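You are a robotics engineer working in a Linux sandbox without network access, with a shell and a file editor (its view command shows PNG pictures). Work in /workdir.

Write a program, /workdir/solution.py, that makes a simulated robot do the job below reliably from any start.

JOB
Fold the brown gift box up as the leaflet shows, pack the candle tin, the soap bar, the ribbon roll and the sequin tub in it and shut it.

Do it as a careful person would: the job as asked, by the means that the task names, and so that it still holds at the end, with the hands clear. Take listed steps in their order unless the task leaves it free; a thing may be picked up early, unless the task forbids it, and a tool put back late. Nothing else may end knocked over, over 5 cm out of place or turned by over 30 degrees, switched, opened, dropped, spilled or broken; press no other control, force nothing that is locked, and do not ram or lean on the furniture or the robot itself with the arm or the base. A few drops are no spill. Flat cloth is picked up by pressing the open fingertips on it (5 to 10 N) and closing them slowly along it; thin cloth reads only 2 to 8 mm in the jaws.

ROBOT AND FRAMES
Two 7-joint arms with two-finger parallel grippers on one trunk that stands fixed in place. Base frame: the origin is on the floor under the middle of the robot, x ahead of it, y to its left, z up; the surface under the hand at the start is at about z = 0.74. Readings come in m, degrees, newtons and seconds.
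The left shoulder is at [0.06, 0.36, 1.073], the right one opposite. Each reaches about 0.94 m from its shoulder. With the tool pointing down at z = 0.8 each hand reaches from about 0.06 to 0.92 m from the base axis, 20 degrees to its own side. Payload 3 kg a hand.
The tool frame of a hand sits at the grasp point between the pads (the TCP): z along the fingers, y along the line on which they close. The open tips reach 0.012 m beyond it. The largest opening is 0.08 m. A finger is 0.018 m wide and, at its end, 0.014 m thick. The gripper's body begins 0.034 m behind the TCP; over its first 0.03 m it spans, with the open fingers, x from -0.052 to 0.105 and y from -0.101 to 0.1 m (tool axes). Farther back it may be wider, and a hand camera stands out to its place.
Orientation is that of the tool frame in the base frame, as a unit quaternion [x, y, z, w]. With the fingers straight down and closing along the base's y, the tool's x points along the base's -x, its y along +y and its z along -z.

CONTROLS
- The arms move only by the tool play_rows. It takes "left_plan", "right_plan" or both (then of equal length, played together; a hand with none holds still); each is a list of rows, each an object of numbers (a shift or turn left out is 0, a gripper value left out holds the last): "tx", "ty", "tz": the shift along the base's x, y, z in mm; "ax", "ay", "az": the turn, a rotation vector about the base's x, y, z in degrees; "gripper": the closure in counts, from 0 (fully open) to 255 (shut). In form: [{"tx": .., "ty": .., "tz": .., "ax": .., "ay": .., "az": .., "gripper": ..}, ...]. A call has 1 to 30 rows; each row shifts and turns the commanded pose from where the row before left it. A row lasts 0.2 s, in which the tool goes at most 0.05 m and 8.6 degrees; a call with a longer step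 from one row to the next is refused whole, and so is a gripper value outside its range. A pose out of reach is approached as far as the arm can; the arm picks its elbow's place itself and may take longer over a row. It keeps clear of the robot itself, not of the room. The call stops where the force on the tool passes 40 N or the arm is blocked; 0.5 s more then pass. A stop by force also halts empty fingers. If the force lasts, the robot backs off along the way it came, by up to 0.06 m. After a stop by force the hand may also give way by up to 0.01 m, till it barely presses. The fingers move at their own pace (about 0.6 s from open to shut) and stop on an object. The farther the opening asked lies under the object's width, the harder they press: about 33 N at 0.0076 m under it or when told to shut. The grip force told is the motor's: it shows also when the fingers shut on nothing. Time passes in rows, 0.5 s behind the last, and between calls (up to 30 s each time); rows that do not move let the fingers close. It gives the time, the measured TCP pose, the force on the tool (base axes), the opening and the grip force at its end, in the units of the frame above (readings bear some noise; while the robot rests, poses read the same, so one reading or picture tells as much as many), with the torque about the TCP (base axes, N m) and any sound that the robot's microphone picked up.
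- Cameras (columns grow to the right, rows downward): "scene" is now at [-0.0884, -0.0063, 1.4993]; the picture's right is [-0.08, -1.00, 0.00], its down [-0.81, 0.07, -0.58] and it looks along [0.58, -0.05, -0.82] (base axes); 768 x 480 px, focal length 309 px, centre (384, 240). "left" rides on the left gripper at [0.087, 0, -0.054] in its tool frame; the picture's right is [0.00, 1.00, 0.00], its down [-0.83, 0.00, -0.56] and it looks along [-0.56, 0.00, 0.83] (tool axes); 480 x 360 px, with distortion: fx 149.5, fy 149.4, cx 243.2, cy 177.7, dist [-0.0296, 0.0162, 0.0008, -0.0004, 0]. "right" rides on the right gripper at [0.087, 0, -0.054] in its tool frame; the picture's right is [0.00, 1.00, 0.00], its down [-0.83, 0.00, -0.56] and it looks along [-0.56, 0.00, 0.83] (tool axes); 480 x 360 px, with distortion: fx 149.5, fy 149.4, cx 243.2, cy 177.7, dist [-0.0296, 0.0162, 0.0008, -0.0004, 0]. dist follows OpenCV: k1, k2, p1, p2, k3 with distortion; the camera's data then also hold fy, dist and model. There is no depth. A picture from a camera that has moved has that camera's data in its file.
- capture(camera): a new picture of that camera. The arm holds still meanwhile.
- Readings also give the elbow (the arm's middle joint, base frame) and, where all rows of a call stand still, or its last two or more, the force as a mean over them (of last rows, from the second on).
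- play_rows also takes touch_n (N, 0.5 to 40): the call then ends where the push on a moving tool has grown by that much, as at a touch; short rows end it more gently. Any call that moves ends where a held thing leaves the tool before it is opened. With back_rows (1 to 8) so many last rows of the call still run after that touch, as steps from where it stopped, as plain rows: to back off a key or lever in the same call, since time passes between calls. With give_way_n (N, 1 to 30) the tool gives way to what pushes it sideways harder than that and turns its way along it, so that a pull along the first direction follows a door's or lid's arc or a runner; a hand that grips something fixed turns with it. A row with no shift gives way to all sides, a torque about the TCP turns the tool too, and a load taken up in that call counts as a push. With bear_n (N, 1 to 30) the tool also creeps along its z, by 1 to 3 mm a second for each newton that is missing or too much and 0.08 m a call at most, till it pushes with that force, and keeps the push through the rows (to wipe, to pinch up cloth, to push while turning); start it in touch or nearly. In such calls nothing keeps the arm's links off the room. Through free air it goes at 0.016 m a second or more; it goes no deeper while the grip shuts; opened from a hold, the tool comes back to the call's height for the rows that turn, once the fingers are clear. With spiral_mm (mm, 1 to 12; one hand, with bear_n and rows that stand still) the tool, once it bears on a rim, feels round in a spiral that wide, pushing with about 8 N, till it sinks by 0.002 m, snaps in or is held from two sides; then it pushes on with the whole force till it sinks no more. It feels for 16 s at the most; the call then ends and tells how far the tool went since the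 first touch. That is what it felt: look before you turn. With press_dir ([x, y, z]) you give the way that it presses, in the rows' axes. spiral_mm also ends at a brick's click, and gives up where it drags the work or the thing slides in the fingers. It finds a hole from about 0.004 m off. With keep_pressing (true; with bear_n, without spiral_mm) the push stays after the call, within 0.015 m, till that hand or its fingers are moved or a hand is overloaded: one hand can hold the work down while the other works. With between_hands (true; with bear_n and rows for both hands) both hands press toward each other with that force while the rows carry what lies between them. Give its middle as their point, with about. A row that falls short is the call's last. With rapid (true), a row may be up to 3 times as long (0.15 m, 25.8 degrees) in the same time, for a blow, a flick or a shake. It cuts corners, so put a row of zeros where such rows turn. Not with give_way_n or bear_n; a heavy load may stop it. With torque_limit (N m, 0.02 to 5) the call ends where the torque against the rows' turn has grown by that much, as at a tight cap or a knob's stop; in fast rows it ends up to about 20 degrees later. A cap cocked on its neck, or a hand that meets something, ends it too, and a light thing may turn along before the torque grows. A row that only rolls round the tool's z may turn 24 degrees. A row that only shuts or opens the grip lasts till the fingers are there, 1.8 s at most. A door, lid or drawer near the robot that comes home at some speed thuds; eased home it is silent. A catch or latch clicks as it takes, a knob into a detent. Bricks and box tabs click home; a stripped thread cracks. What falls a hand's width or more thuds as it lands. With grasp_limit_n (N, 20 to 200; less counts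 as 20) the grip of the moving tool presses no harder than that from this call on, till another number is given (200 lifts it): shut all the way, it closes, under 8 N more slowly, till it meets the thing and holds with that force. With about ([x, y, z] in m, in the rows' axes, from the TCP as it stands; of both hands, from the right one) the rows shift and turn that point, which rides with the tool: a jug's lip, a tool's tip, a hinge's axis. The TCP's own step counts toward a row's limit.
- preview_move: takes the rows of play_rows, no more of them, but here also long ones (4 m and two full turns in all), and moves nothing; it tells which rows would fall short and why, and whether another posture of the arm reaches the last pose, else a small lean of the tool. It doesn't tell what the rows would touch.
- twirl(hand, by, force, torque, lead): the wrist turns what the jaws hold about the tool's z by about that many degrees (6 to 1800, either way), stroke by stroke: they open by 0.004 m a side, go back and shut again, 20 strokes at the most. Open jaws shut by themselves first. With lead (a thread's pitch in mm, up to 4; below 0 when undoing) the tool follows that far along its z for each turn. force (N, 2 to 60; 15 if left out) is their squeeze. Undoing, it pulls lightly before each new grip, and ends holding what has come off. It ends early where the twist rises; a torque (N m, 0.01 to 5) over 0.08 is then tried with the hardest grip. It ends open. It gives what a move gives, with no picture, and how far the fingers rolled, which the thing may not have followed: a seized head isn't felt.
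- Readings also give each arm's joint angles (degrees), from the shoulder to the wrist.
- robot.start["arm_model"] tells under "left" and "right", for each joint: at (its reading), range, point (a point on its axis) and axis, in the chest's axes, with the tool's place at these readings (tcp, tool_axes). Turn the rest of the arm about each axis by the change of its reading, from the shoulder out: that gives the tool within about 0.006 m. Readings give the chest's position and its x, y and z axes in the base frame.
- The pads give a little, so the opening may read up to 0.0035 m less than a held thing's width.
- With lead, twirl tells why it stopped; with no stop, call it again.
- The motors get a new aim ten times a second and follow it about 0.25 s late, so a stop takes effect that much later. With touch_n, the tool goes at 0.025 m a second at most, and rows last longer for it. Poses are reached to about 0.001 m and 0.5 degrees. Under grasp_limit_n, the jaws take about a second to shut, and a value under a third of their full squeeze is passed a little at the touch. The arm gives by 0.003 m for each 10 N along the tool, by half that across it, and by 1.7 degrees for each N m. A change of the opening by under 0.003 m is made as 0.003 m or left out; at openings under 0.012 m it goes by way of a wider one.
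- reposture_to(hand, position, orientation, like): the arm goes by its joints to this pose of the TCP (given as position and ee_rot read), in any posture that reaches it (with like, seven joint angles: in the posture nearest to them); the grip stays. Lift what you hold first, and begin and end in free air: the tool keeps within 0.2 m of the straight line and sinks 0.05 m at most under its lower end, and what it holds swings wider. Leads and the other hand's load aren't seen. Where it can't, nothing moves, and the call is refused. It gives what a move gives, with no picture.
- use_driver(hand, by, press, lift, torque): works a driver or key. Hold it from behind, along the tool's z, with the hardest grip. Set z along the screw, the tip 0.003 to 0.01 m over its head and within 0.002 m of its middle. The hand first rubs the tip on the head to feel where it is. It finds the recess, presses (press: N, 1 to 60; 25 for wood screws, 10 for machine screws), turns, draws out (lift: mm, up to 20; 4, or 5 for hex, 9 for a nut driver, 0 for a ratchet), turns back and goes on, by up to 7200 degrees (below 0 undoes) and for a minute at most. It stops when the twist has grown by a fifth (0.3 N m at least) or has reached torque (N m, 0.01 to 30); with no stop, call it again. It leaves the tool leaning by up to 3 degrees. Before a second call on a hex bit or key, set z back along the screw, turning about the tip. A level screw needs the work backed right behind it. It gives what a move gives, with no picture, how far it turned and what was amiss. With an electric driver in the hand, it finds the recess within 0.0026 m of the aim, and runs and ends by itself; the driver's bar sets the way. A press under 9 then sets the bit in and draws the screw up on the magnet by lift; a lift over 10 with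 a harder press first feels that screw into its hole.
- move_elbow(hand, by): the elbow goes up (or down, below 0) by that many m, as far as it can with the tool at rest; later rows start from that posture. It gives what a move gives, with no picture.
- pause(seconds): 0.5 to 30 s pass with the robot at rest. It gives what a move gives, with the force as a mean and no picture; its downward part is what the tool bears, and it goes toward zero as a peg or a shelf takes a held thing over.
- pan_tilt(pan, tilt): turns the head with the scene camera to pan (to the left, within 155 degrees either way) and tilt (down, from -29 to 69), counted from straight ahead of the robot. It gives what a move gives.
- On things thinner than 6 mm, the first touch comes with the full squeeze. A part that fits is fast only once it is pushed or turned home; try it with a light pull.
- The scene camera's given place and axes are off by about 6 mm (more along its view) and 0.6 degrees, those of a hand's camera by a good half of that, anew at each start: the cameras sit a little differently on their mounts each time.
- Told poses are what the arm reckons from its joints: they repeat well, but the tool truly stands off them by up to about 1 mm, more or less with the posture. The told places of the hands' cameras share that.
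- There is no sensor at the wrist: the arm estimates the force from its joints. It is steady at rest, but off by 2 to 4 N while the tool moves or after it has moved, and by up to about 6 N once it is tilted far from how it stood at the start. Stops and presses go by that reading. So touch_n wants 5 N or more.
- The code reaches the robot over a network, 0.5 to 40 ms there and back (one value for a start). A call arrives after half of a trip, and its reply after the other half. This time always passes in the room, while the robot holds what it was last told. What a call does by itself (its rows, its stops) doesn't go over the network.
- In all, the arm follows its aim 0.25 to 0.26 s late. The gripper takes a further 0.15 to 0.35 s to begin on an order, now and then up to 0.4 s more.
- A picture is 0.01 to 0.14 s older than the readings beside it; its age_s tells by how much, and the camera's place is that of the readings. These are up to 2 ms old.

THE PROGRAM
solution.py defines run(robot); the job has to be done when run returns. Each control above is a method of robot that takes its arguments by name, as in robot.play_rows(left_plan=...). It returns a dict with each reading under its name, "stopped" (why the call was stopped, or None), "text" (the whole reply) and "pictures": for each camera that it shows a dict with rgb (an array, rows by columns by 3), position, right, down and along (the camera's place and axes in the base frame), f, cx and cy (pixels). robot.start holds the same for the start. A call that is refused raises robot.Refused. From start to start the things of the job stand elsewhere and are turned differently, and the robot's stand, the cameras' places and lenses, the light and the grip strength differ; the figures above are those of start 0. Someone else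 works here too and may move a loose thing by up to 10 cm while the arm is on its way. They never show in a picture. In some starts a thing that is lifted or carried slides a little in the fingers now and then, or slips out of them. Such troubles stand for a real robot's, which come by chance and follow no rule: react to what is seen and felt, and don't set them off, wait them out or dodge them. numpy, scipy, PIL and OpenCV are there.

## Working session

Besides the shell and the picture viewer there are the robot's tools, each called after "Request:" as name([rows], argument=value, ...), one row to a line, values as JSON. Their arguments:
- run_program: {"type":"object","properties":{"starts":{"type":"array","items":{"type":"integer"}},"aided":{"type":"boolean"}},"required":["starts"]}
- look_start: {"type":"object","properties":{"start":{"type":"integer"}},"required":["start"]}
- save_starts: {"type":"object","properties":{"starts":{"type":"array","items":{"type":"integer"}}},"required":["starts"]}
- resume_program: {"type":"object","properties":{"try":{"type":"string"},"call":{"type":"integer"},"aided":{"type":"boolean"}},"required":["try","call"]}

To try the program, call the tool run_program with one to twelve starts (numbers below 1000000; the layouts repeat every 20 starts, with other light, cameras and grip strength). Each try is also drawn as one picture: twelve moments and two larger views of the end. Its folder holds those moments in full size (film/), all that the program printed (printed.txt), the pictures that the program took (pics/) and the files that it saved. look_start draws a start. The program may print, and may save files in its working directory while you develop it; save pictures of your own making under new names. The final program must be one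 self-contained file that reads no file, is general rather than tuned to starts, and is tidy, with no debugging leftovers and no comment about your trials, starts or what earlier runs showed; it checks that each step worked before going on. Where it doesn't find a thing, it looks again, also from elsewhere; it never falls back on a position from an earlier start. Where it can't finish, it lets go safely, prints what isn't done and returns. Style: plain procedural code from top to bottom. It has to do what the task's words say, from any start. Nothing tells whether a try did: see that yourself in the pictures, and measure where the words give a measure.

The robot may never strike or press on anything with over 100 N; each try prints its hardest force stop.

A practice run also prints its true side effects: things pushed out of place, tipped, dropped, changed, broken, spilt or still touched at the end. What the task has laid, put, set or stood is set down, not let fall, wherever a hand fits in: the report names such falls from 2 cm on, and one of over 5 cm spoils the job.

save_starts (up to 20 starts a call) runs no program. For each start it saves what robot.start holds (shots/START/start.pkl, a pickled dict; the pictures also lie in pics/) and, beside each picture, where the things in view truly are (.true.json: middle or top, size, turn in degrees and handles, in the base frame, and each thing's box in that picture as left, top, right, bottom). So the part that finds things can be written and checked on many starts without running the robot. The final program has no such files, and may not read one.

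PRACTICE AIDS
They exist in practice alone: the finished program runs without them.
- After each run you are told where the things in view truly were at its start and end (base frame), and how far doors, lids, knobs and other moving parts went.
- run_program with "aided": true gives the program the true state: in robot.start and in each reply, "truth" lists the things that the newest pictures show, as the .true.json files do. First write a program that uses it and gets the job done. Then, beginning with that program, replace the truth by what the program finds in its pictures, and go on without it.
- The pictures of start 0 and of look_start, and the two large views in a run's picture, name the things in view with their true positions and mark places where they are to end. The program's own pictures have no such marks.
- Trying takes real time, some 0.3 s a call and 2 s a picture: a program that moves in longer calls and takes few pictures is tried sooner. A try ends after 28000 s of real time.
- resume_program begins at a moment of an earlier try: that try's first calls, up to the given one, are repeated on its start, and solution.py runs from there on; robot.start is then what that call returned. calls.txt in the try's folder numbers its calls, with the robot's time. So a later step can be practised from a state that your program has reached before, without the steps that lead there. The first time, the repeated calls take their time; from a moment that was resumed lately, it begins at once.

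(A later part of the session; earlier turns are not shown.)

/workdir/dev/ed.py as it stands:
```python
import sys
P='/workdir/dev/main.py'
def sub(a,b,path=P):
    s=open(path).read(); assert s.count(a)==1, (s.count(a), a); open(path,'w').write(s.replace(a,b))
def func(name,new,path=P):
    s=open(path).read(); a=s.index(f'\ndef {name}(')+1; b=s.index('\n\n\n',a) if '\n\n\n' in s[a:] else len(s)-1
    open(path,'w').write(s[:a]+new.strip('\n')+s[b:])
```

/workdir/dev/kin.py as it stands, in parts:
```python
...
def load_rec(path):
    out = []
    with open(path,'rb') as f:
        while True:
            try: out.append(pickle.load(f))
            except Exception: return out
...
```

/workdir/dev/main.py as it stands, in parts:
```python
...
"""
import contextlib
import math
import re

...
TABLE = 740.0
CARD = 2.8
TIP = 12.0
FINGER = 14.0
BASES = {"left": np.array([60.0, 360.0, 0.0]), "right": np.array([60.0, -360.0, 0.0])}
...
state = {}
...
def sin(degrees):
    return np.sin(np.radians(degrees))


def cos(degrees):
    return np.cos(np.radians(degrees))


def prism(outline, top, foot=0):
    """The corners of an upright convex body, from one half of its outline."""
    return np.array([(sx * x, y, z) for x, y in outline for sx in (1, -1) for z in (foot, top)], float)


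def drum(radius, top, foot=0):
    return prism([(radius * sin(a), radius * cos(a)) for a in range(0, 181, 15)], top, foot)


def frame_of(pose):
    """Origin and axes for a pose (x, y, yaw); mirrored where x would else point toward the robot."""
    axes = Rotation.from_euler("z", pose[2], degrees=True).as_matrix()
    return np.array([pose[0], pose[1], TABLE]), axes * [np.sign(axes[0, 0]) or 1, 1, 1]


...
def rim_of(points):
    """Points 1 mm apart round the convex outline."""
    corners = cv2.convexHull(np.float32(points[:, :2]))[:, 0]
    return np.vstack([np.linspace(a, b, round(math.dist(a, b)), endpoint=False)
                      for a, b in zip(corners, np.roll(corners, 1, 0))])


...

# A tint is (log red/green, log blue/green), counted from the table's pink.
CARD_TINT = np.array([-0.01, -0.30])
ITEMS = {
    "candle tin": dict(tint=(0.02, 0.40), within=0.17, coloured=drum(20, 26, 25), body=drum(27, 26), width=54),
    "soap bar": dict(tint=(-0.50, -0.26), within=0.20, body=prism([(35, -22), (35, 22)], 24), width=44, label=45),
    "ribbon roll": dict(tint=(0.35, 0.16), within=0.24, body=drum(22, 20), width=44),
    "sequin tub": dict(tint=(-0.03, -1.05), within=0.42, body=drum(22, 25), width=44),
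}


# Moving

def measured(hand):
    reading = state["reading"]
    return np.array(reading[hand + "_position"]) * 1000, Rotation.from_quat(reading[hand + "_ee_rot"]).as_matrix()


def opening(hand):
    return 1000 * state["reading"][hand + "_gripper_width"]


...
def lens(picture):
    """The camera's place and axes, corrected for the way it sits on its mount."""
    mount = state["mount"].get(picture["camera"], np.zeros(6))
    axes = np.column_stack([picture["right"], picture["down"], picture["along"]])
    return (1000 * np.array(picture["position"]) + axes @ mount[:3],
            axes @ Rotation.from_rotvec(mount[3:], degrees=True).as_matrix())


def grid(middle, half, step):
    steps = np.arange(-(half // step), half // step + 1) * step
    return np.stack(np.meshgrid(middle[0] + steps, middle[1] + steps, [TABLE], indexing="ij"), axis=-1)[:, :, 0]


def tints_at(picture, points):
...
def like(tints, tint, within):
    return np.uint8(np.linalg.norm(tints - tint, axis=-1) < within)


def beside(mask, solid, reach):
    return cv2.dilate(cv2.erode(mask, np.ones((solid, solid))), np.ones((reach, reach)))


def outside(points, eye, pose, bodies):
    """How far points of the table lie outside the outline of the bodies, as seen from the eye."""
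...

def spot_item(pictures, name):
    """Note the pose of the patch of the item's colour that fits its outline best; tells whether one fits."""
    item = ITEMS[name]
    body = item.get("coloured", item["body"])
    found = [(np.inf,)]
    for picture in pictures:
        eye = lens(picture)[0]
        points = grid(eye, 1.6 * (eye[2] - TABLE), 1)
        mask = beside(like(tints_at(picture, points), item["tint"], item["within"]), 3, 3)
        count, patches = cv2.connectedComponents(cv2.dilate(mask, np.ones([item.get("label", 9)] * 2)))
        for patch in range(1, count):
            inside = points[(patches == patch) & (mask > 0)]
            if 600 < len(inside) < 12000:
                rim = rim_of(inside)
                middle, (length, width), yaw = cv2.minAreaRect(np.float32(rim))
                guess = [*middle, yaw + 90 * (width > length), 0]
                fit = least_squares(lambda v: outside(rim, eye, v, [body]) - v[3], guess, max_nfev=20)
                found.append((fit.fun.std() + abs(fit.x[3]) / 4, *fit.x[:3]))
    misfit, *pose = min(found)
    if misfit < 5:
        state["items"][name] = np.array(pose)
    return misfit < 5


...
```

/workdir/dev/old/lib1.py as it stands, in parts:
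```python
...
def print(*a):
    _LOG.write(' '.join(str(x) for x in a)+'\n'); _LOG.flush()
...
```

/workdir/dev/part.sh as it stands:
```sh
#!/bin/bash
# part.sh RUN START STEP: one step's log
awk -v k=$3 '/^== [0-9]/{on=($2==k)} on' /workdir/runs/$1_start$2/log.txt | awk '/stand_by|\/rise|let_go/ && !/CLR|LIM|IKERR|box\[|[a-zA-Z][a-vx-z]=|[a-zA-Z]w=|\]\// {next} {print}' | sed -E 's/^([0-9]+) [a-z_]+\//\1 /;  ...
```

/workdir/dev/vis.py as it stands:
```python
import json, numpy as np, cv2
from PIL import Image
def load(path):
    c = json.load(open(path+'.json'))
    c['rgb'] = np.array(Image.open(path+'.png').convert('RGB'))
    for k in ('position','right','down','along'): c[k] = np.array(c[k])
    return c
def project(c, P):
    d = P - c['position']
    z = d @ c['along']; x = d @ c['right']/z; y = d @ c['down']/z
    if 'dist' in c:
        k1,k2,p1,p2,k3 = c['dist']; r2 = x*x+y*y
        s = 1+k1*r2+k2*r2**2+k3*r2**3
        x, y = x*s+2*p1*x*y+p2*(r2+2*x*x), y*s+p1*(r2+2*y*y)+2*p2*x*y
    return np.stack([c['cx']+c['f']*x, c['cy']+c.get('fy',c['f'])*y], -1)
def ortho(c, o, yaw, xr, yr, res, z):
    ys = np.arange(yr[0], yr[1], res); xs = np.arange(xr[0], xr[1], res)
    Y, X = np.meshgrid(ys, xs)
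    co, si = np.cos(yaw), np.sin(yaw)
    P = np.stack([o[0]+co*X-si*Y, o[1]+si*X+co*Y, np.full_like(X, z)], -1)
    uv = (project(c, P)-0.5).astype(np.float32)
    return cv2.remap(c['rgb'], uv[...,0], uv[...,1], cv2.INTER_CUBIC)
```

```bash
cd /workdir; for d in runs/095_*; do grep ITEM $d/log.txt | python3 -c "
import sys,ast
for l in sys.stdin:
    t=ast.literal_eval(l[l.index('{'):]); print(t['name'][:4],t['centre'],t['yaw'],t['tilt'],end=' | ')
print()"; done; grep ITEM runs/095_start109/log.txt | head -1; dev/part.sh 095 109 4 | grep -v ITEM | grep -v "views" | head -30
cat > dev/itemset.py <<'E'
import glob, sys, json, pickle, numpy as np, cv2
from kin import load_rec
from vis import load
def program(path='/workdir/dev/main.py'):
    g={}; exec(compile(open(path).read(),path,'exec'),g); return g
def shots(pattern):
    for d in sorted(glob.glob('/workdir/runs/'+pattern)):
        R=[r for r in load_rec(d+'/rec.pkl') if r['kind']=='capture']
        P=sorted(glob.glob(d+'/pics/*.png'), key=lambda p:int(p.split('/')[-1].split('_')[0]))[-len(R):]
        for r,p in zip(R,P):
            assert p.endswith(r['camera']+'.png'); r['path']=p[:-4]; r['run']=d.split('/')[-1]; yield r
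def picture(g,r):
    class Rb:
        def capture(s,camera): return dict(pictures={camera:load(r['path'])})
    import copy
    g['state'].update(copy.deepcopy(r['state']))
    return g['capture'](Rb(),r['camera'])
E
dev/py - <<'E'
from itemset import *
from vis import project
from PIL import Image
g=program(); rows={}
for r in shots('095_*'):
    if r['camera']=='scene' or 'views' not in r['where']: continue
    T={t['name']:t for t in r['truth']}
    k=rows.setdefault(r['run'],[])
    if 'candle tin' in T and len(k)<16:
        p=picture(g,r); u,v=project(p,np.array(T['candle tin']['centre'])).astype(int)
        h=int(6.5/np.linalg.norm(p['position']-T['candle tin']['centre']))
        crop=lambda a:np.array(Image.fromarray(a).crop((u-h,v-h,u+h,v+h)).resize((110,110),Image.BICUBIC))
        t=np.nan_to_num(p['tint']); im=np.uint8(np.clip(128+np.dstack([t[...,0],0*t[...,0],t[...,1]])*400,0,255))
        k.append(np.vstack([crop(p['rgb']),crop(im)]))
Image.fromarray(np.vstack([np.hstack(k) for k in rows.values()])).save('/tmp/a.png')
E
```

```text
cand [0.629, -0.513, 0.767] -2.0 88 | cand [0.63, -0.549, 0.753] 12.0 0 | soap [0.361, -0.479, 0.752] 167.0 0 | soap [0.361, -0.479, 0.752] 167.0 0 | ribb [0.376, 0.221, 0.762] -178.0 90 | ribb [0.374, 0.255, 0.75] 133.0 0 | sequ [0.422, 0.377, 0.762] -179.0 87 | sequ [0.425, 0.408, 0.761] -179.0 87 | 
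cand [0.644, -0.442, 0.767] -4.0 88 | cand [0.644, -0.481, 0.753] 34.0 0 | soap [0.413, -0.494, 0.752] -108.0 0 | soap [0.413, -0.494, 0.752] -108.0 0 | ribb [0.556, 0.321, 0.762] 4.0 90 | ribb [0.561, 0.354, 0.75] -46.0 0 | sequ [0.419, 0.379, 0.762] 152.0 87 | sequ [0.413, 0.409, 0.761] 176.0 87 | 
cand [0.845, -0.337, 0.753] 134.0 0 | cand [0.845, -0.337, 0.753] 134.0 0 | soap [0.583, -0.382, 0.775] -11.0 90 | soap [0.554, -0.377, 0.775] 169.0 90 | ribb [0.597, 0.484, 0.761] 0.0 90 | ribb [0.597, 0.516, 0.75] -75.0 0 | sequ [0.734, 0.419, 0.762] -177.0 87 | sequ [0.735, 0.449, 0.761] -175.0 87 | 
cand [0.336, -0.346, 0.766] -63.0 88 | cand [0.308, -0.375, 0.753] 17.0 0 | soap [0.644, -0.298, 0.752] 102.0 0 | soap [0.644, -0.298, 0.752] 102.0 0 | ribb [0.364, 0.418, 0.761] 1.0 90 | ribb [0.364, 0.451, 0.75] 76.0 0 | sequ [0.609, 0.404, 0.762] 6.0 87 | sequ [0.608, 0.436, 0.761] 5.0 87 | 
ITEM candle tin {'name': 'candle tin', 'centre': [0.629, -0.513, 0.767], 'size': [0.054, 0.054, 0.026], 'yaw': -2.0, 'tilt': 88, 'foot_top_z': [0.736, 0.797]}
== 4 stand_up sequin tub
156 stand_up r [-27.0 350.6 286.1] F[0.9 3.8 -2.0] w=79.9
157 grip l [-227.5 -408.3 86.9] F[0.1 -0.2 1.4] w=79.7
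  spot sequin tub True [421.0 382.6 43.9] err [-0.0 0.6]
159 grip l [-226.3 -408.7 43.7] F[1.5 -2.3 0.1] w=62.4
  spot sequin tub True [420.8 383.0 73.8] err [-0.2 1.0]
161 grip l [-226.1 -408.2 19.8] F[0.9 -2.0 0.5] w=62.4
162 set_jaws l [-226.0 -408.2 19.9] F[1.0 -1.9 0.5] w=43.0
163 stand_up l [-226.3 -408.7 50.3] F[-0.1 0.8 0.0] w=43.0 sequ[-227.0 -414.6 46.0]/70
164 stand_up l [-226.7 -408.7 33.5] F[-2.2 0.8 1.1] w=43.0 sequ[-228.0 -414.4 29.0]/70
  !! ["stopped in row 1 (left hand): the force on the tool changed by as much as was asked; the commanded pose now lies on the row's line, as far along as the tool got"]
165 set_jaws l [-226.7 -408.6 33.5] F[-2.2 1.1 -0.2] w=79.9 sequ[-224.2 -401.9 22.0]/87
167 stand_up l [-226.2 -406.2 109.8] F[1.2 -1.7 -1.9] w=79.9
184 stand_up l [-214.9 -366.2 46.1] F[1.8 -0.3 0.2] w=0.0 SWING 25 l
185 stand_up l [-225.0 -411.5 46.4] F[1.2 -0.7 0.5] w=0.0 sequ[-227.8 -431.9 21.0]/87
187 set_jaws l [-224.7 -411.5 109.9] F[-0.3 0.2 0.4] w=79.4
== end {'flap': 0.0, 'lid': 0.0, 'Rw': 0.0, 'Lw': 0.0, 'bw': -0.0, 'Rbe': 0.0, 'Lbe': 0.0}
```

View /tmp/a.png

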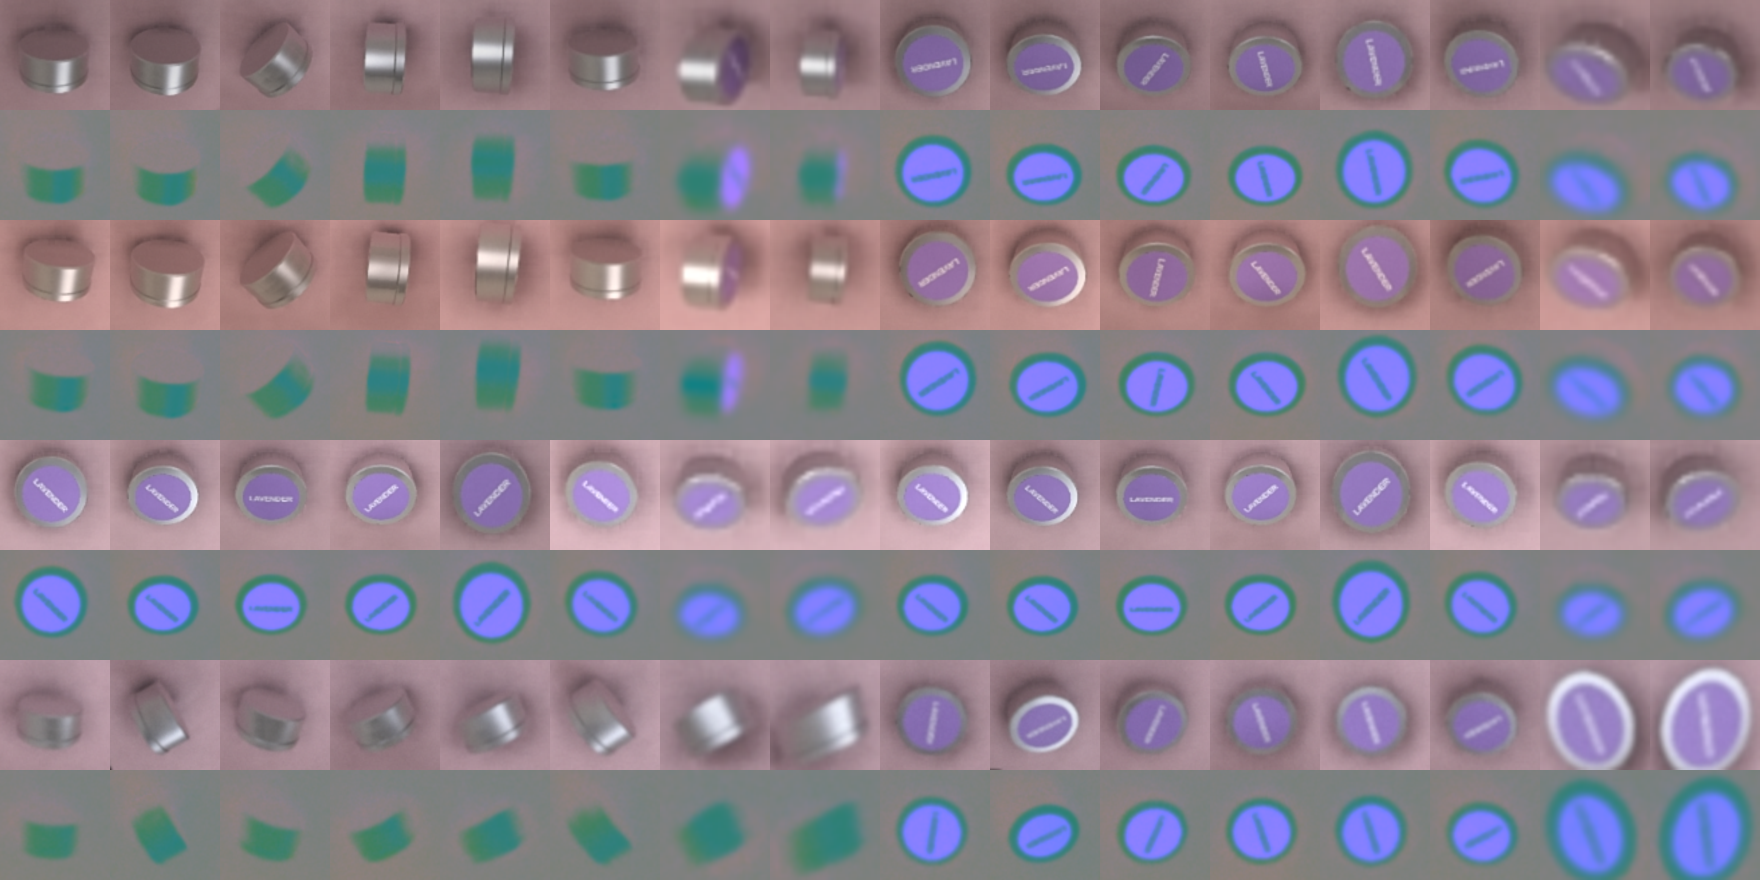

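```bash
cd /workdir; dev/py - <<'E'
from ed import *
sub('''def frame_of(pose):''','''def bar(length, width, top):
    return prism([(length / 2, -width / 2), (length / 2, width / 2)], top)


def wheel(radius, thickness, arc=180):
    """A drum that stands on its rim, as far as that arc to either side of its top."""
    return np.array([(sx * thickness / 2, radius * sin(a), radius * (1 + cos(a)))
                     for sx in (1, -1) for a in range(-arc, arc + 1, 15)])


def frame_of(pose):''')
s=open(P).read(); a=s.index('# A tint is'); b=s.index('# Moving')
s=s[:a]+'''# A tint is (log red/green, log blue/green), counted from the table's pink.
CARD_TINT = np.array([-0.01, -0.30])

# A colour is a tint, how far a pixel may be off it, and the widest print or label that may lie across it.
SILVER = (-0.21, -0.05), 0.11, 9
VIOLET = (0.02, 0.40), 0.17, 9
GREEN = (-0.50, -0.26), 0.20, 45
RED = (0.35, 0.16), 0.24, 9
YELLOW = (-0.03, -1.05), 0.42, 9

# How an item shows, lying flat or fallen on edge: a colour, the part that has it, and the width across y.
ITEMS = {
    "candle tin": [(SILVER, drum(27, 26, 25), 54), (VIOLET, drum(20, 26, 25), 54), (SILVER, wheel(27, 26, 45), 54)],
    "soap bar": [(GREEN, bar(70, 44, 24), 44), (GREEN, bar(24, 70, 44), 70), (GREEN, bar(24, 44, 70), 44)],
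    "ribbon roll": [(RED, drum(22, 20), 44), (RED, wheel(22, 20), 44)],
    "sequin tub": [(YELLOW, drum(22, 25), 44), (YELLOW, wheel(22, 25), 44)],
}


'''+s[b:]
open(P,'w').write(s)
func('spot_item','''
def patches_of(picture, tint, within, label):
    """The rims of the item-sized patches of a colour, as the camera casts them on the table."""
    eye = lens(picture)[0]
    points = grid(eye, 1.6 * (eye[2] - TABLE), 1)
    mask = beside(like(tints_at(picture, points), tint, within), 3, 3)
    count, numbers = cv2.connectedComponents(cv2.dilate(mask, np.ones((label, label))))
    points, numbers = points[mask > 0], numbers[mask > 0]
    return [rim_of(points[numbers == n]) for n in range(1, count) if 600 < np.sum(numbers == n) < 12000]


def spot_item(pictures, name):
    pass
''')
E
cat > /tmp/cands.py <<'E'
from itemset import *
from multiprocessing import Pool
g=program()
def work(r):
    T={t['name']:t for t in r['truth'] or []}
    p=picture(g,r); eye=g['lens'](p)[0]; out=[]
    for name,looks in g['ITEMS'].items():
        cache={}
        for i,(colour,body,width) in enumerate(looks):
            if colour not in cache: cache[colour]=g['patches_of'](p,*colour)
            for j,rim in enumerate(cache[colour]):
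                middle,_,yaw=cv2.minAreaRect(np.float32(rim))
                ring=middle+(rim-middle)*(1+12/np.linalg.norm(rim-middle,axis=1))[:,None]
                t=g['tints_at'](p,np.c_[ring,np.full(len(ring),740)][None])
                for turn in (0,90):
                    fit=g['least_squares'](lambda v:g['outside'](rim,eye,v,[body])-v[3],[*middle,yaw+turn,0],max_nfev=20)
                    out.append((name,i,j,turn,fit.fun.std(),*fit.x,g['like'](t,0,0.13).mean(),g['like'](t,g['CARD_TINT'],0.2).mean()))
    return dict(path=r['path'],where=r['where'],T={n:T[n] for n in g['ITEMS'] if n in T},c=out,eye=eye,edge=r['state']['edge'],items=r['state']['items'])
S=[r for pat in sys.argv[2:] for r in shots(pat) if r['camera']!='scene' and r['state']['mount'] and any(w in r['where'] for w in ('views','is_under','search_item'))]
print(len(S))
pickle.dump(Pool(2).map(work,S,4),open(sys.argv[1],'wb'))
E
nproc; time OMP_NUM_THREADS=1 dev/py /tmp/cands.py /tmp/c1.pkl '095_*' '094_*' '083_*'
```

```text
2
502
real	1m26.816s
user	2m39.402s
sys	0m6.695s
```

```bash
cd /workdir; cat > /tmp/ev.py <<'E'
import pickle, numpy as np, collections, sys
np.set_printoptions(precision=1,suppress=True,linewidth=200)
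S=sum((pickle.load(open(f,'rb')) for f in sys.argv[1:]),[])
tab=collections.defaultdict(list); false=collections.defaultdict(list)
for s in S:
    best={}
    for name,i,j,turn,std,x,y,yaw,off,tb,cd in s['c']:
        m=std+abs(off)/4; t=s['T'].get(name)
        d=np.hypot(x-t['centre'][0]*1000,y-t['centre'][1]*1000) if t else 999
        if d<40:
            best[name,i]=min(best.get((name,i),(99,)),(m,d,off,tb+cd,turn))
        elif m<5: false[name,i].append((m,tb+cd))
    for (name,i),v in best.items():
        t=s['T'][name]; lie='edge' if 45<t['tilt']<135 else 'flat' if t['tilt']<45 else 'over'
        h=s['eye'][2]-740; view='low' if h<115 else 'mid' if h<220 else 'high'
        tab[name,lie,view,i].append(v)
for k in sorted(tab):
    v=np.array(tab[k]); print(*k,len(v),'misfit',np.percentile(v[:,0],[0,50,90,100]),'err',np.percentile(v[:,1],[50,100]),'off',np.median(v[:,2]).round(1),'ring',np.percentile(v[:,3],[0,50]))
for k,v in false.items():
    v=np.array(v); print('false',k,len(v),'min misfit',v[:,0].min().round(1),'ring max',np.sort(v[:,1])[-6:].round(2).tolist())
E
python3 /tmp/ev.py /tmp/c1.pkl
```

```text
candle tin edge high 0 6 misfit [4.7 5.8 6.5 6.7] err [ 8.7 20.4] off -9.8 ring [0.8 1. ]
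candle tin edge high 2 4 misfit [1.4 1.6 1.9 2. ] err [5.3 8.1] off -1.6 ring [1. 1.]
candle tin edge mid 0 38 misfit [3.8 6.8 7.  7.1] err [15.5 23.1] off -5.7 ring [0.8 0.9]
candle tin edge mid 2 32 misfit [1.  3.  4.8 6.4] err [5.1 8.9] off -0.5 ring [0.8 0.9]
candle tin flat high 0 6 misfit [0.3 0.6 1.1 1.1] err [1.8 2.8] off -0.5 ring [1. 1.]
candle tin flat high 1 26 misfit [0.6 0.8 1.3 1.5] err [1.1 2.6] off -1.8 ring [1. 1.]
candle tin flat high 2 6 misfit [4.8 5.  5.2 5.2] err [6.1 7.4] off 7.2 ring [1. 1.]
candle tin flat low 0 16 misfit [0.5 0.7 1.  1.6] err [0.9 1.9] off -1.4 ring [1. 1.]
candle tin flat low 1 16 misfit [0.2 0.4 0.4 0.5] err [1.2 3. ] off 0.1 ring [1. 1.]
candle tin flat low 2 8 misfit [3.1 3.3 3.6 3.7] err [28.3 31. ] off -2.5 ring [1. 1.]
candle tin flat mid 0 73 misfit [ 0.4  0.7  9.9 18. ] err [ 1.5 28.9] off -1.2 ring [0.7 1. ]
candle tin flat mid 1 89 misfit [0.2 0.3 4.  6.6] err [1.2 9.7] off 0.2 ring [0.6 1. ]Traceback (most recent call last):
  File "/tmp/ev.py", line 18, in <module>
    v=np.array(tab[k]); print(*k,len(v),'misfit',np.percentile(v[:,0],[0,50,90,100]),'err',np.percentile(v[:,1],[50,100]),'off',np.median(v[:,2]).round(1),'ring',np.percentile(v[:,3],[0,50]))
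ValueError: setting an array element with a sequence. The requested array has an inhomogeneous shape after 1 dimensions. The detected shape was (64,) + inhomogeneous part.
```

```bash
cd /workdir; sed -i 's/(99,))/(1e9,))/' /tmp/ev.py; python3 /tmp/ev.py /tmp/c1.pkl | tail -n +13; dev/py - <<'E'
from itemset import *
from vis import project
from PIL import Image
g=program(); K=[]; tints=[]
n=0
for r in list(shots('095_*'))+list(shots('094_start109'))[:77]:
    if r['camera']=='scene' or not r['truth']: continue
    T={t['name']:t for t in r['truth']}
    if 'candle tin' in T and T['candle tin']['tilt']>45:
        p=picture(g,r); eye=g['lens'](p)[0]; c=np.array(T['candle tin']['centre'])*1000+[0,0,20]
        m=eye+(c-eye)*(740-eye[2])/(c[2]-eye[2])
        t=np.nan_to_num(g['tints_at'](p,g['grid'](m,60,1)))
        im=np.uint8(np.clip(128+np.dstack([t[...,0],0*t[...,0],t[...,1]])*400,0,255))
        mask=g['like'](t,*g['SILVER'][:2]); im[cv2.morphologyEx(mask,cv2.MORPH_GRADIENT,np.ones((2,2)))>0]=255
        K.append(im); tints.append(np.median(t[52:68,52:68],axis=(0,1)).round(2).tolist())
print([[round(a,2) for a in t] for t in tints])
K+= [K[0]*0]*(-len(K)%8)
Image.fromarray(np.vstack([np.hstack(K[i:i+8]) for i in range(0,len(K),8)])).save('/tmp/a.png')
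E
```

```text
candle tin flat mid 2 64 misfit [  2.7   4.1   9.8 101. ] err [17.7 37.2] off 3.8 ring [0.6 1. ]
ribbon roll edge high 0 8 misfit [1.3 3.9 5.2 5.2] err [5.7 9.7] off -2.7 ring [1. 1.]
ribbon roll edge high 1 8 misfit [0.3 0.4 0.6 1. ] err [0.9 1.4] off -0.3 ring [1. 1.]
ribbon roll edge mid 0 24 misfit [2.  2.6 5.8 6.1] err [ 8.4 11.6] off -0.1 ring [1. 1.]
ribbon roll edge mid 1 24 misfit [0.3 0.3 0.5 0.7] err [0.8 1.5] off 0.0 ring [1. 1.]
ribbon roll flat high 0 24 misfit [0.2 0.4 0.7 0.8] err [0.6 1.2] off -0.3 ring [1. 1.]
ribbon roll flat high 1 24 misfit [1.3 2.8 5.3 5.6] err [6.6 9.4] off 1.2 ring [1. 1.]
ribbon roll flat low 0 24 misfit [0.2 0.4 5.3 8.4] err [ 0.9 13.5] off 0.2 ring [0.5 1. ]
ribbon roll flat low 1 24 misfit [2.6 3.  5.1 6.6] err [17.  29.5] off -5.0 ring [0.5 1. ]
ribbon roll flat mid 0 110 misfit [0.2 0.3 4.  7.9] err [ 0.8 17. ] off 0.1 ring [0.6 1. ]
ribbon roll flat mid 1 109 misfit [1.2 2.1 4.7 7.3] err [ 9.7 35.3] off -1.3 ring [0.6 1. ]
sequin tub edge high 0 16 misfit [3.1 3.9 4.9 5. ] err [4.1 9.6] off -5.7 ring [1. 1.]
sequin tub edge high 1 16 misfit [1.2 1.4 1.9 2.1] err [0.9 1.6] off -3.5 ring [1. 1.]
sequin tub edge low 0 4 misfit [3.8 3.9 4.  4. ] err [10.2 10.6] off -4.4 ring [0.8 1. ]
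sequin tub edge low 1 4 misfit [2.9 3.  3.3 3.4] err [6.8 7.3] off -3.5 ring [0.8 1. ]
sequin tub edge mid 0 54 misfit [1.8 3.4 4.3 4.6] err [6.7 9.6] off -3.3 ring [1. 1.]
sequin tub edge mid 1 54 misfit [1.  1.5 1.6 1.8] err [1. 2.] off -3.1 ring [1. 1.]
sequin tub flat high 0 16 misfit [1.3 1.6 2.  2.3] err [0.8 1.4] off -3.4 ring [1. 1.]
sequin tub flat high 1 16 misfit [2.2 2.6 2.9 3. ] err [3.6 8.7] off -2.0 ring [1. 1.]
sequin tub flat low 0 31 misfit [0.4 1.3 7.2 8. ] err [ 1.1 16.3] off -2.5 ring [0.7 1. ]
sequin tub flat low 1 30 misfit [3.4 4.1 6.3 7. ] err [12.6 26.6] off -5.1 ring [0.7 1. ]
sequin tub flat mid 0 87 misfit [0.5 1.4 7.4 8.3] err [ 0.9 15.8] off -2.7 ring [0.6 1. ]
sequin tub flat mid 1 87 misfit [1.9 2.9 5.5 8.8] err [ 8.6 32.8] off -3.7 ring [0.6 1. ]
soap bar edge high 0 4 misfit [3.8 3.9 4.1 4.2] err [12.3 16.4] off -10.9 ring [0.8 1. ]
soap bar edge high 1 4 misfit [3.5 4.4 5.  5.2] err [19.1 20.4] off -3.6 ring [0.8 1. ]
soap bar edge high 2 4 misfit [2.1 2.7 3.6 4. ] err [3.1 4.2] off -5.2 ring [0.8 1. ]
soap bar edge mid 0 12 misfit [2.9 6.3 8.4 8.7] err [25.3 35.7] off -0.2 ring [0.9 1. ]
soap bar edge mid 1 12 misfit [ 2.7  5.6 10.5 10.8] err [17.5 24.3] off 0.6 ring [0.9 1. ]
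soap bar edge mid 2 12 misfit [1.5 1.7 3.9 4.2] err [1.8 2.7] off -3.8 ring [0.9 1. ]
soap bar flat high 0 28 misfit [0.8 1.4 3.7 3.8] err [0.8 1.7] off -3.5 ring [1. 1.]
soap bar flat high 1 28 misfit [3.1 4.7 6.7 6.8] err [ 7.  12.2] off -0.7 ring [1. 1.]
soap bar flat high 2 28 misfit [ 2.6  4.7 10.7 10.7] err [ 5.7 21.5] off 2.8 ring [1. 1.]
soap bar flat low 0 27 misfit [1.5 3.3 6.5 9.6] err [ 4.5 21.6] off -4.0 ring [0.5 0.9]
soap bar flat low 1 27 misfit [ 6.2  7.4  7.6 10.5] err [ 6.5 39.2] off 1.6 ring [0.5 0.9]
soap bar flat low 2 27 misfit [ 7.1 11.1 11.8 16.6] err [ 3.6 19.2] off 4.2 ring [0.5 0.9]
soap bar flat mid 0 134 misfit [ 0.9  1.8 10.9 11.8] err [ 1.8 37.6] off -2.6 ring [0.6 1. ]
soap bar flat mid 1 134 misfit [ 3.5  7.1 13.8 14.6] err [10.2 33.6] off 3.4 ring [0.6 1. ]
soap bar flat mid 2 134 misfit [ 2.3  7.  12.5 15.9] err [12.6 39.9] off 1.4 ring [0.6 1. ]
false ('candle tin', 0) 66 min misfit 2.5 ring max [0.89, 0.89, 0.89, 0.89, 1.0, 1.0]
false ('candle tin', 2) 153 min misfit 0.8 ring max [0.89, 0.89, 0.95, 1.0, 1.0, 1.0]
[[-0.18, -0.03], [-0.18, -0.02], [-0.16, -0.06], [-0.17, -0.04], [-0.18, -0.03], [-0.18, -0.04], [-0.17, -0.04], [-0.16, -0.03], [-0.18, -0.02], [-0.18, -0.02], [-0.15, -0.06], [-0.16, -0.04], [-0.18, -0.02], [-0.17, -0.03], [-0.16, -0.04], [-0.16, -0.04], [-0.17, -0.06], [-0.19, -0.01], [-0.16, -0.07], [-0.17, -0.06], [-0.18, -0.02], [-0.19, -0.02], [-0.2, -0.02], [-0.19, -0.02], [-0.08, -0.03], [0.0, 0.0], [-0.17, -0.04], [0.0, 0.0], [-0.15, -0.04], [0.0, 0.0], [-0.15, -0.05], [-0.16, -0.06]]
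```

View /tmp/a.png

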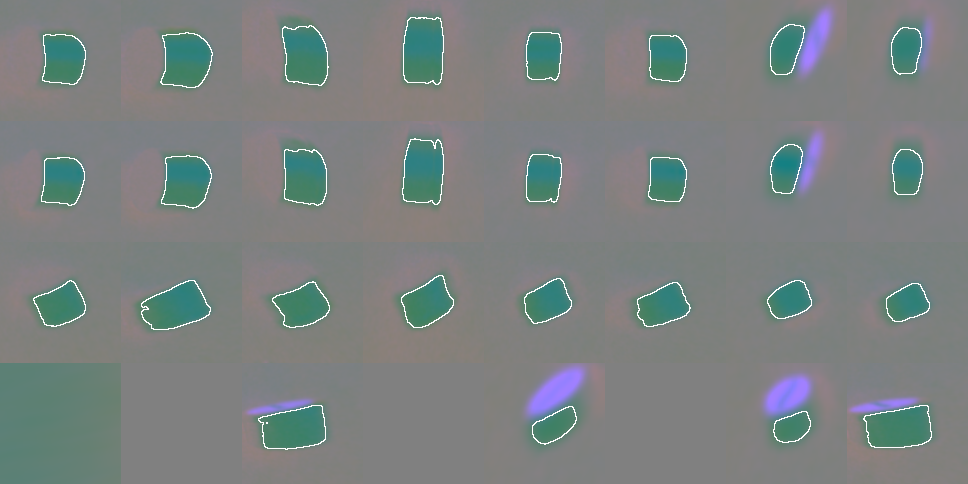

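```bash
cd /workdir; cat > /tmp/ev2.py <<'E'
from itemset import *
from vis import project
from PIL import Image
S=sum((pickle.load(open(f,'rb')) for f in sys.argv[1:]),[])
F=[]
for s in S:
    best={}
    for name,i,j,turn,std,x,y,yaw,off,tb,cd in s['c']:
        m=std+abs(off)/4; t=s['T'].get(name)
        d=np.hypot(x-t['centre'][0]*1000,y-t['centre'][1]*1000) if t else 999
        if d>40 and m<4: best[j]=min(best.get(j,(99,)),(m,tb+cd,x,y,i))
    F+=[(*v,s['path']) for v in best.values()]
F.sort(key=lambda v:-v[1]); print(len(F)); K=[]
for m,ring,x,y,i,path in F[:24]+F[24::max(1,(len(F)-24)//16)][:16]:
    p=load(path); u,v=project(p,np.array([x,y,766+24*(i==2)])/1000).astype(int)
    im=np.array(Image.fromarray(p['rgb']).crop((u-30,v-30,u+30,v+30)).resize((120,120)))
    cv2.putText(im,f'{m:.1f} {ring:.2f}',(2,12),0,0.4,(255,255,0)); K.append(im)
K+= [K[0]*0]*(-len(K)%10)
Image.fromarray(np.vstack([np.hstack(K[i:i+10]) for i in range(0,len(K),10)])).save('/tmp/a.png')
E
dev/py /tmp/ev2.py /tmp/c1.pkl
```

```text
91
```

View /tmp/a.png

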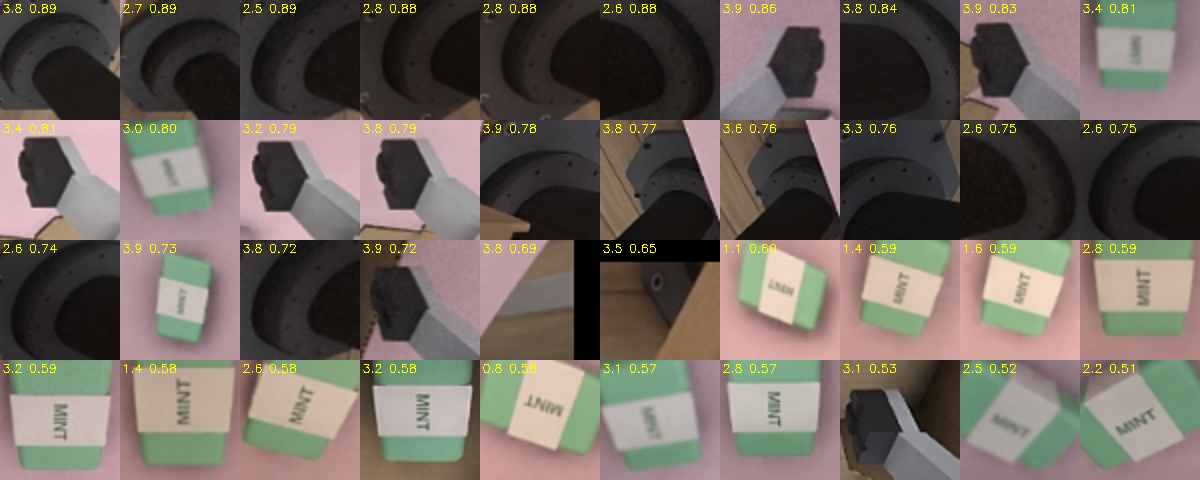

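```bash
cd /workdir; dev/py - <<'E'
from ed import *
sub('SILVER = (-0.21, -0.05), 0.11, 9','SILVER = (-0.20, -0.04), 0.11, 9')
sub('wheel(27, 26, 45)','wheel(27, 26, 60)')
sub('import contextlib\n','import contextlib\nimport itertools\n')
sub('TIP = 12.0\n','ON_EDGE = 35.0\nTIP = 12.0\n')
func('spot_item','''
def lies_free(picture, rim):
    """Whether only table, card or violet lies round a patch, which tells the tin from other grey things."""
    ring = np.insert(1.4 * rim - 0.4 * rim.mean(axis=0), 2, TABLE, axis=1)
    return rim[:, 0].mean() > state["edge"] and np.mean(abs(tints_at(picture, ring[None])[..., 0]) < 0.11) > 0.9


def spot_item(pictures, name):
    """Note x, y, yaw, width and height by the patch that fits the item best; tells whether one fits."""
    found = [(np.inf,)]
    for picture, (colour, body, width) in itertools.product(pictures, ITEMS[name]):
        eye, top = lens(picture)[0], body[:, 2].max()
        doubt = 0.6 * (top > ON_EDGE) + 0.5 * (colour is SILVER)
        rims = [rim for rim in patches_of(picture, *colour) if colour is not SILVER or lies_free(picture, rim)]
        for rim, turn in itertools.product(rims, (0, 90)):
            middle, _, yaw = cv2.minAreaRect(np.float32(rim))
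            fit = least_squares(lambda v: outside(rim, eye, v, [body]) - v[3], [*middle, yaw + turn, 0], max_nfev=20)
            found.append((fit.fun.std() + abs(fit.x[3]) / 4 + doubt, *fit.x[:3], width, top))
    misfit, *pose = min(found)
    if misfit < 5:
        state["items"][name] = np.array(pose)
    return misfit < 5
''')
E
cat > /tmp/ev3.py <<'E'
from itemset import *
from multiprocessing import Pool
import collections
g=program()
def work(r):
    T={t['name']:t for t in r['truth'] or []}
    p=picture(g,r); eye=g['lens'](p)[0]; out=[]; h=eye[2]-740; view='low' if h<115 else 'mid' if h<220 else 'high'
    for name in g['ITEMS']:
        ok=g['spot_item']([p],name); t=T.get(name); v=g['state']['items'].get(name)
        if not t:
            if ok: out.append((name,'absent',view,'FALSE',0,0,r['path']))
            continue
        c=np.array(t['centre'])*1000; d=(c-eye)@np.c_[p['right'],p['down'],p['along']]
        lie='edge' if 45<t['tilt']<135 else 'flat' if t['tilt']<45 else 'over'
        central=abs(d[0]/d[2])<0.6 and -0.9<d[1]/d[2]<0.2
        e=np.hypot(*(v[:2]-c[:2])) if ok else 0
        res='missed' if not ok else 'FALSE' if e>40 else 'edge' if v[4]>35 else 'flat'
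        out.append((name,lie,view+('' if central else '-side'),res,e,v[2]%180 if ok else 0,r['path']))
    return out
S=[r for pat in sys.argv[1:] for r in shots(pat) if r['camera']!='scene' and r['state']['mount'] and any(w in r['where'] for w in ('views','is_under','search_item'))]
O=sum(Pool(2).map(work,S,4),[]); pickle.dump(O,open('/tmp/O.pkl','wb'))
tab=collections.defaultdict(lambda:collections.defaultdict(list))
for o in O: tab[o[:3]][o[3]].append(o[4])
for k in sorted(tab): print(*k,':',*[f'{a} {len(v)} (err {np.median(v):.1f}/{max(v):.1f})' for a,v in tab[k].items()])
E
time OMP_NUM_THREADS=1 dev/py /tmp/ev3.py '095_*' '094_*' '083_*'; python3 - <<'E'
import pickle,collections
O=pickle.load(open('/tmp/O.pkl','rb')); d=collections.defaultdict(list)
for o in O:
    if o[1]=='edge' and o[3]=='edge' and '095' in o[6]: d[o[0],o[6].split('/')[3]].append(round(o[5]))
for k,v in sorted(d.items()): print(*k,v)
E
```

```text
candle tin edge high : missed 1 (err 0.0/0.0) edge 5 (err 4.2/6.5)
candle tin edge mid : flat 1 (err 17.8/17.8) edge 31 (err 2.2/2.9) missed 6 (err 0.0/0.0)
candle tin flat high : flat 26 (err 1.1/2.6)
candle tin flat high-side : missed 32 (err 0.0/0.0)
candle tin flat low : flat 8 (err 1.7/3.0)
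candle tin flat low-side : flat 8 (err 1.1/2.2) missed 66 (err 0.0/0.0)
candle tin flat mid : flat 67 (err 0.7/4.5)
candle tin flat mid-side : missed 236 (err 0.0/0.0) flat 15 (err 4.3/6.2)
ribbon roll edge high : edge 7 (err 1.0/1.4)
ribbon roll edge high-side : edge 1 (err 0.3/0.3)
ribbon roll edge mid : edge 24 (err 0.8/1.5)
ribbon roll flat high : flat 18 (err 0.8/1.2)
ribbon roll flat high-side : missed 32 (err 0.0/0.0) flat 6 (err 0.5/0.8)
ribbon roll flat low : flat 17 (err 0.7/2.9)
ribbon roll flat low-side : missed 60 (err 0.0/0.0) flat 4 (err 0.9/3.9) edge 1 (err 20.0/20.0)
ribbon roll flat mid : flat 70 (err 0.7/4.6)
ribbon roll flat mid-side : missed 231 (err 0.0/0.0) flat 30 (err 0.7/8.4) edge 1 (err 10.6/10.6)
sequin tub edge high : edge 16 (err 0.9/1.6)
sequin tub edge low-side : flat 1 (err 10.0/10.0) edge 3 (err 6.8/6.8)
sequin tub edge mid : edge 47 (err 1.0/2.0) flat 7 (err 7.6/8.8)
sequin tub flat high : flat 16 (err 0.8/1.4)
sequin tub flat high-side : missed 32 (err 0.0/0.0)
sequin tub flat low : flat 16 (err 0.8/2.4)
sequin tub flat low-side : missed 53 (err 0.0/0.0) flat 9 (err 1.0/5.8)
sequin tub flat mid : flat 41 (err 0.8/4.7)
sequin tub flat mid-side : missed 229 (err 0.0/0.0) flat 29 (err 0.8/7.4) edge 3 (err 8.8/23.4)
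soap bar edge high : flat 1 (err 16.4/16.4) edge 3 (err 2.9/3.2)
soap bar edge high-side : missed 8 (err 0.0/0.0)
soap bar edge low-side : missed 2 (err 0.0/0.0)
soap bar edge mid : edge 10 (err 1.8/2.7) flat 2 (err 14.0/14.2)
soap bar edge mid-side : missed 26 (err 0.0/0.0)
soap bar flat high : flat 24 (err 0.7/1.6)
soap bar flat high-side : flat 4 (err 1.2/1.7) missed 24 (err 0.0/0.0)
soap bar flat low : flat 5 (err 1.1/4.7)
soap bar flat low-side : missed 56 (err 0.0/0.0) flat 19 (err 4.5/8.5)
soap bar flat mid : flat 75 (err 1.2/10.8)
soap bar flat mid-side : missed 215 (err 0.0/0.0) flat 28 (err 3.3/9.1)
candle tin 095_start109 [87, 87, 88, 87]
candle tin 095_start122 [83, 84, 87, 85, 85, 86, 79, 84]
candle tin 095_start137 [25, 23, 28, 27, 25, 25, 27]
ribbon roll 095_start109 [92, 93, 92, 91, 92, 92, 92, 91]
ribbon roll 095_start122 [94, 95, 95, 93, 94, 94, 92, 95]
ribbon roll 095_start134 [89, 90, 91, 90, 90, 90, 89, 90]
ribbon roll 095_start137 [90, 91, 91, 90, 90, 90, 90, 90]
sequin tub 095_start109 [90, 91, 92, 91, 90, 90, 90, 90, 91, 92, 91, 90, 90, 90]
sequin tub 095_start122 [69, 68, 69, 68, 69, 67, 69, 67, 91, 92, 92, 92, 91, 89, 91]
sequin tub 095_start134 [88, 90, 90, 89, 89, 87, 90, 90, 91, 92, 90, 90, 88, 91]
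sequin tub 095_start137 [92, 93, 93, 92, 92, 87, 96, 90, 91, 92, 90, 90, 85, 96]
soap bar 095_start134 [169, 170, 169, 170, 171, 170, 170, 169, 169, 171, 171, 166, 166]
real	1m42.689s
user	3m9.126s
sys	0m8.869s
```

```bash
cd /workdir; dev/py - <<'E'
from itemset import *
from vis import project
from PIL import Image
g=program(); O=pickle.load(open('/tmp/O.pkl','rb'))
bad={(o[6]):o for o in O if o[1]=='edge' and o[3]!='edge' and 'side' not in o[2]}
K=[]
for r in list(shots('095_*'))+list(shots('094_start10[79]')):
    if r['path'] in bad:
        name=bad[r['path']][0]; p=picture(g,r); eye=g['lens'](p)[0]; c=np.array([t for t in r['truth'] if t['name']==name][0]['centre'])
        out=[]
        for colour,body,w in g['ITEMS'][name]:
            b=(99,)
            for rim in g['patches_of'](p,*colour):
                middle,_,yaw=cv2.minAreaRect(np.float32(rim))
                ring = np.insert(1.4 * rim - 0.4 * rim.mean(axis=0), 2, 740, axis=1)
                sh=np.mean(abs(g['tints_at'](p, ring[None])[..., 0]) < 0.11)
                for turn in (0,90):
                    fit=g['least_squares'](lambda v:g['outside'](rim,eye,v,[body])-v[3],[*middle,yaw+turn,0],max_nfev=20)
                    if np.hypot(*(fit.x[:2]-c[:2]*1000))<40: b=min(b,(fit.fun.std()+abs(fit.x[3])/4,fit.x[3],sh))
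            out.append(np.round(b,2).tolist())
        print(name,r['path'][14:],bad[r['path']][2:4],out)
        u,v=project(p,c).astype(int); K.append(np.array(Image.fromarray(p['rgb']).crop((u-45,v-45,u+45,v+45)).resize((135,135))))
K+= [K[0]*0]*(-len(K)%9)
Image.fromarray(np.vstack([np.hstack(K[i:i+9]) for i in range(0,len(K),9)])).save('/tmp/a.png')
E
```

```text
candle tin 095_start109/pics/030_right ('mid', 'flat') [[4.27, -7.31, 1.0], [99], [6.74, 0.23, 1.0]]
candle tin 095_start109/pics/035_right ('mid', 'missed') [[5.24, -5.65, 1.0], [99], [7.28, -3.11, 1.0]]
candle tin 095_start109/pics/042_right ('mid', 'missed') [[4.68, -8.63, 1.0], [99], [6.18, -0.26, 1.0]]
candle tin 095_start109/pics/045_right ('high', 'missed') [[6.76, -8.2, 1.0], [99], [99]]
sequin tub 095_start109/pics/197_left ('mid', 'flat') [[1.88, -1.03, 1.0], [1.49, -2.92, 1.0]]
sequin tub 095_start109/pics/218_left ('mid', 'flat') [[1.79, -1.04, 1.0], [1.51, -2.89, 1.0]]
sequin tub 095_start122/pics/219_left ('mid', 'flat') [[1.84, -1.38, 1.0], [1.56, -3.14, 1.0]]
soap bar 095_start134/pics/100_right ('mid', 'flat') [[2.93, -8.34, 0.83], [5.73, -5.24, 0.83], [4.23, -5.32, 0.83]]
soap bar 095_start134/pics/105_right ('high', 'flat') [[4.16, -11.56, 0.78], [5.21, -5.89, 0.78], [3.95, -7.1, 0.78]]
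soap bar 095_start134/pics/123_right ('mid', 'flat') [[2.98, -8.27, 0.83], [5.82, -5.2, 0.83], [4.13, -5.28, 0.83]]
sequin tub 095_start134/pics/201_left ('mid', 'flat') [[1.9, -1.16, 1.0], [1.45, -2.77, 1.0]]
sequin tub 095_start134/pics/222_left ('mid', 'flat') [[2.04, -1.41, 1.0], [1.46, -2.98, 1.0]]
candle tin 095_start137/pics/032_right ('mid', 'missed') [[6.45, -5.01, 1.0], [99], [99]]
sequin tub 095_start137/pics/196_left ('mid', 'flat') [[1.99, -1.34, 1.0], [1.54, -3.11, 1.0]]
sequin tub 095_start137/pics/217_left ('mid', 'flat') [[1.95, -1.44, 1.0], [1.62, -3.25, 1.0]]
candle tin 094_start109/pics/573_right ('mid', 'missed') [[7.12, -4.93, 1.0], [99], [99]]
candle tin 094_start109/pics/628_right ('mid', 'missed') [[6.98, -5.01, 1.0], [99], [99]]
candle tin 094_start109/pics/636_right ('mid', 'missed') [[6.91, -4.88, 1.0], [99], [99]]
```

```bash
cd /workdir; dev/py - <<'E'
from ed import *
sub('doubt = 0.6 * (top','doubt = 0.1 * (top')
sub('''            fit = least_squares(lambda v: outside(rim, eye, v, [body]) - v[3], [*middle, yaw + turn, 0], max_nfev=20)
''','''            guess = [*(middle + (eye[:2] - middle) * body[:, 2].mean() / (eye[2] - TABLE)), yaw + turn, 0]
            fit = least_squares(lambda v: outside(rim, eye, v, [body]) - v[3], guess, max_nfev=20)
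''')
E
time OMP_NUM_THREADS=1 dev/py /tmp/ev3.py '095_*' '094_*' '083_*' '079_*' '08[01]_*' | sed 's/missed \([0-9]*\) (err 0.0.0.0)/missed \1/'
```

```text
candle tin edge high : edge 6 (err 4.2/6.5)
candle tin edge mid : edge 38 (err 2.2/2.9)
candle tin flat high : flat 26 (err 1.1/2.6)
candle tin flat high-side : missed 32
candle tin flat low : flat 14 (err 1.1/4.2)
candle tin flat low-side : flat 15 (err 1.3/4.5) missed 122
candle tin flat mid : flat 124 (err 1.5/4.5)
candle tin flat mid-side : missed 298 FALSE 1 (err 260.4/260.4) flat 33 (err 4.9/6.6)
ribbon roll edge high : edge 7 (err 1.0/1.4)
ribbon roll edge high-side : edge 1 (err 0.3/0.3)
ribbon roll edge mid : edge 24 (err 0.8/1.5)
ribbon roll flat high : flat 18 (err 0.8/1.2)
ribbon roll flat high-side : missed 32 flat 6 (err 0.5/0.8)
ribbon roll flat low : flat 33 (err 1.1/4.3)
ribbon roll flat low-side : missed 111 flat 6 (err 1.6/4.0) edge 1 (err 20.0/20.0)
ribbon roll flat mid : flat 110 (err 0.9/5.4)
ribbon roll flat mid-side : missed 322 flat 35 (err 0.7/8.4) edge 3 (err 10.6/18.8)
sequin tub edge high : edge 16 (err 0.9/1.6)
sequin tub edge low-side : edge 4 (err 6.8/7.3)
sequin tub edge mid : edge 54 (err 1.0/2.0)
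sequin tub flat high : flat 16 (err 0.8/1.4)
sequin tub flat high-side : missed 32
sequin tub flat low : flat 29 (err 1.0/6.5)
sequin tub flat low-side : missed 103 flat 15 (err 0.9/5.8)
sequin tub flat mid : flat 73 (err 1.1/5.5)
sequin tub flat mid-side : missed 325 flat 36 (err 0.9/7.4) edge 6 (err 8.6/23.4)
soap bar edge high : edge 4 (err 3.1/4.2)
soap bar edge high-side : missed 8
soap bar edge low-side : missed 2
soap bar edge mid : edge 10 (err 1.8/2.7) flat 2 (err 14.0/14.2)
soap bar edge mid-side : missed 26
soap bar flat high : flat 24 (err 0.7/1.6)
soap bar flat high-side : flat 4 (err 1.2/1.7) missed 24
soap bar flat low : flat 14 (err 1.3/4.7)
soap bar flat low-side : missed 109 flat 25 (err 4.5/8.5) edge 1 (err 18.2/18.2)
soap bar flat mid : flat 109 (err 1.3/20.7)
soap bar flat mid-side : missed 296 flat 49 (err 4.0/9.4) edge 2 (err 17.0/19.4)
real	2m7.361s
user	3m56.692s
sys	0m9.577s
```

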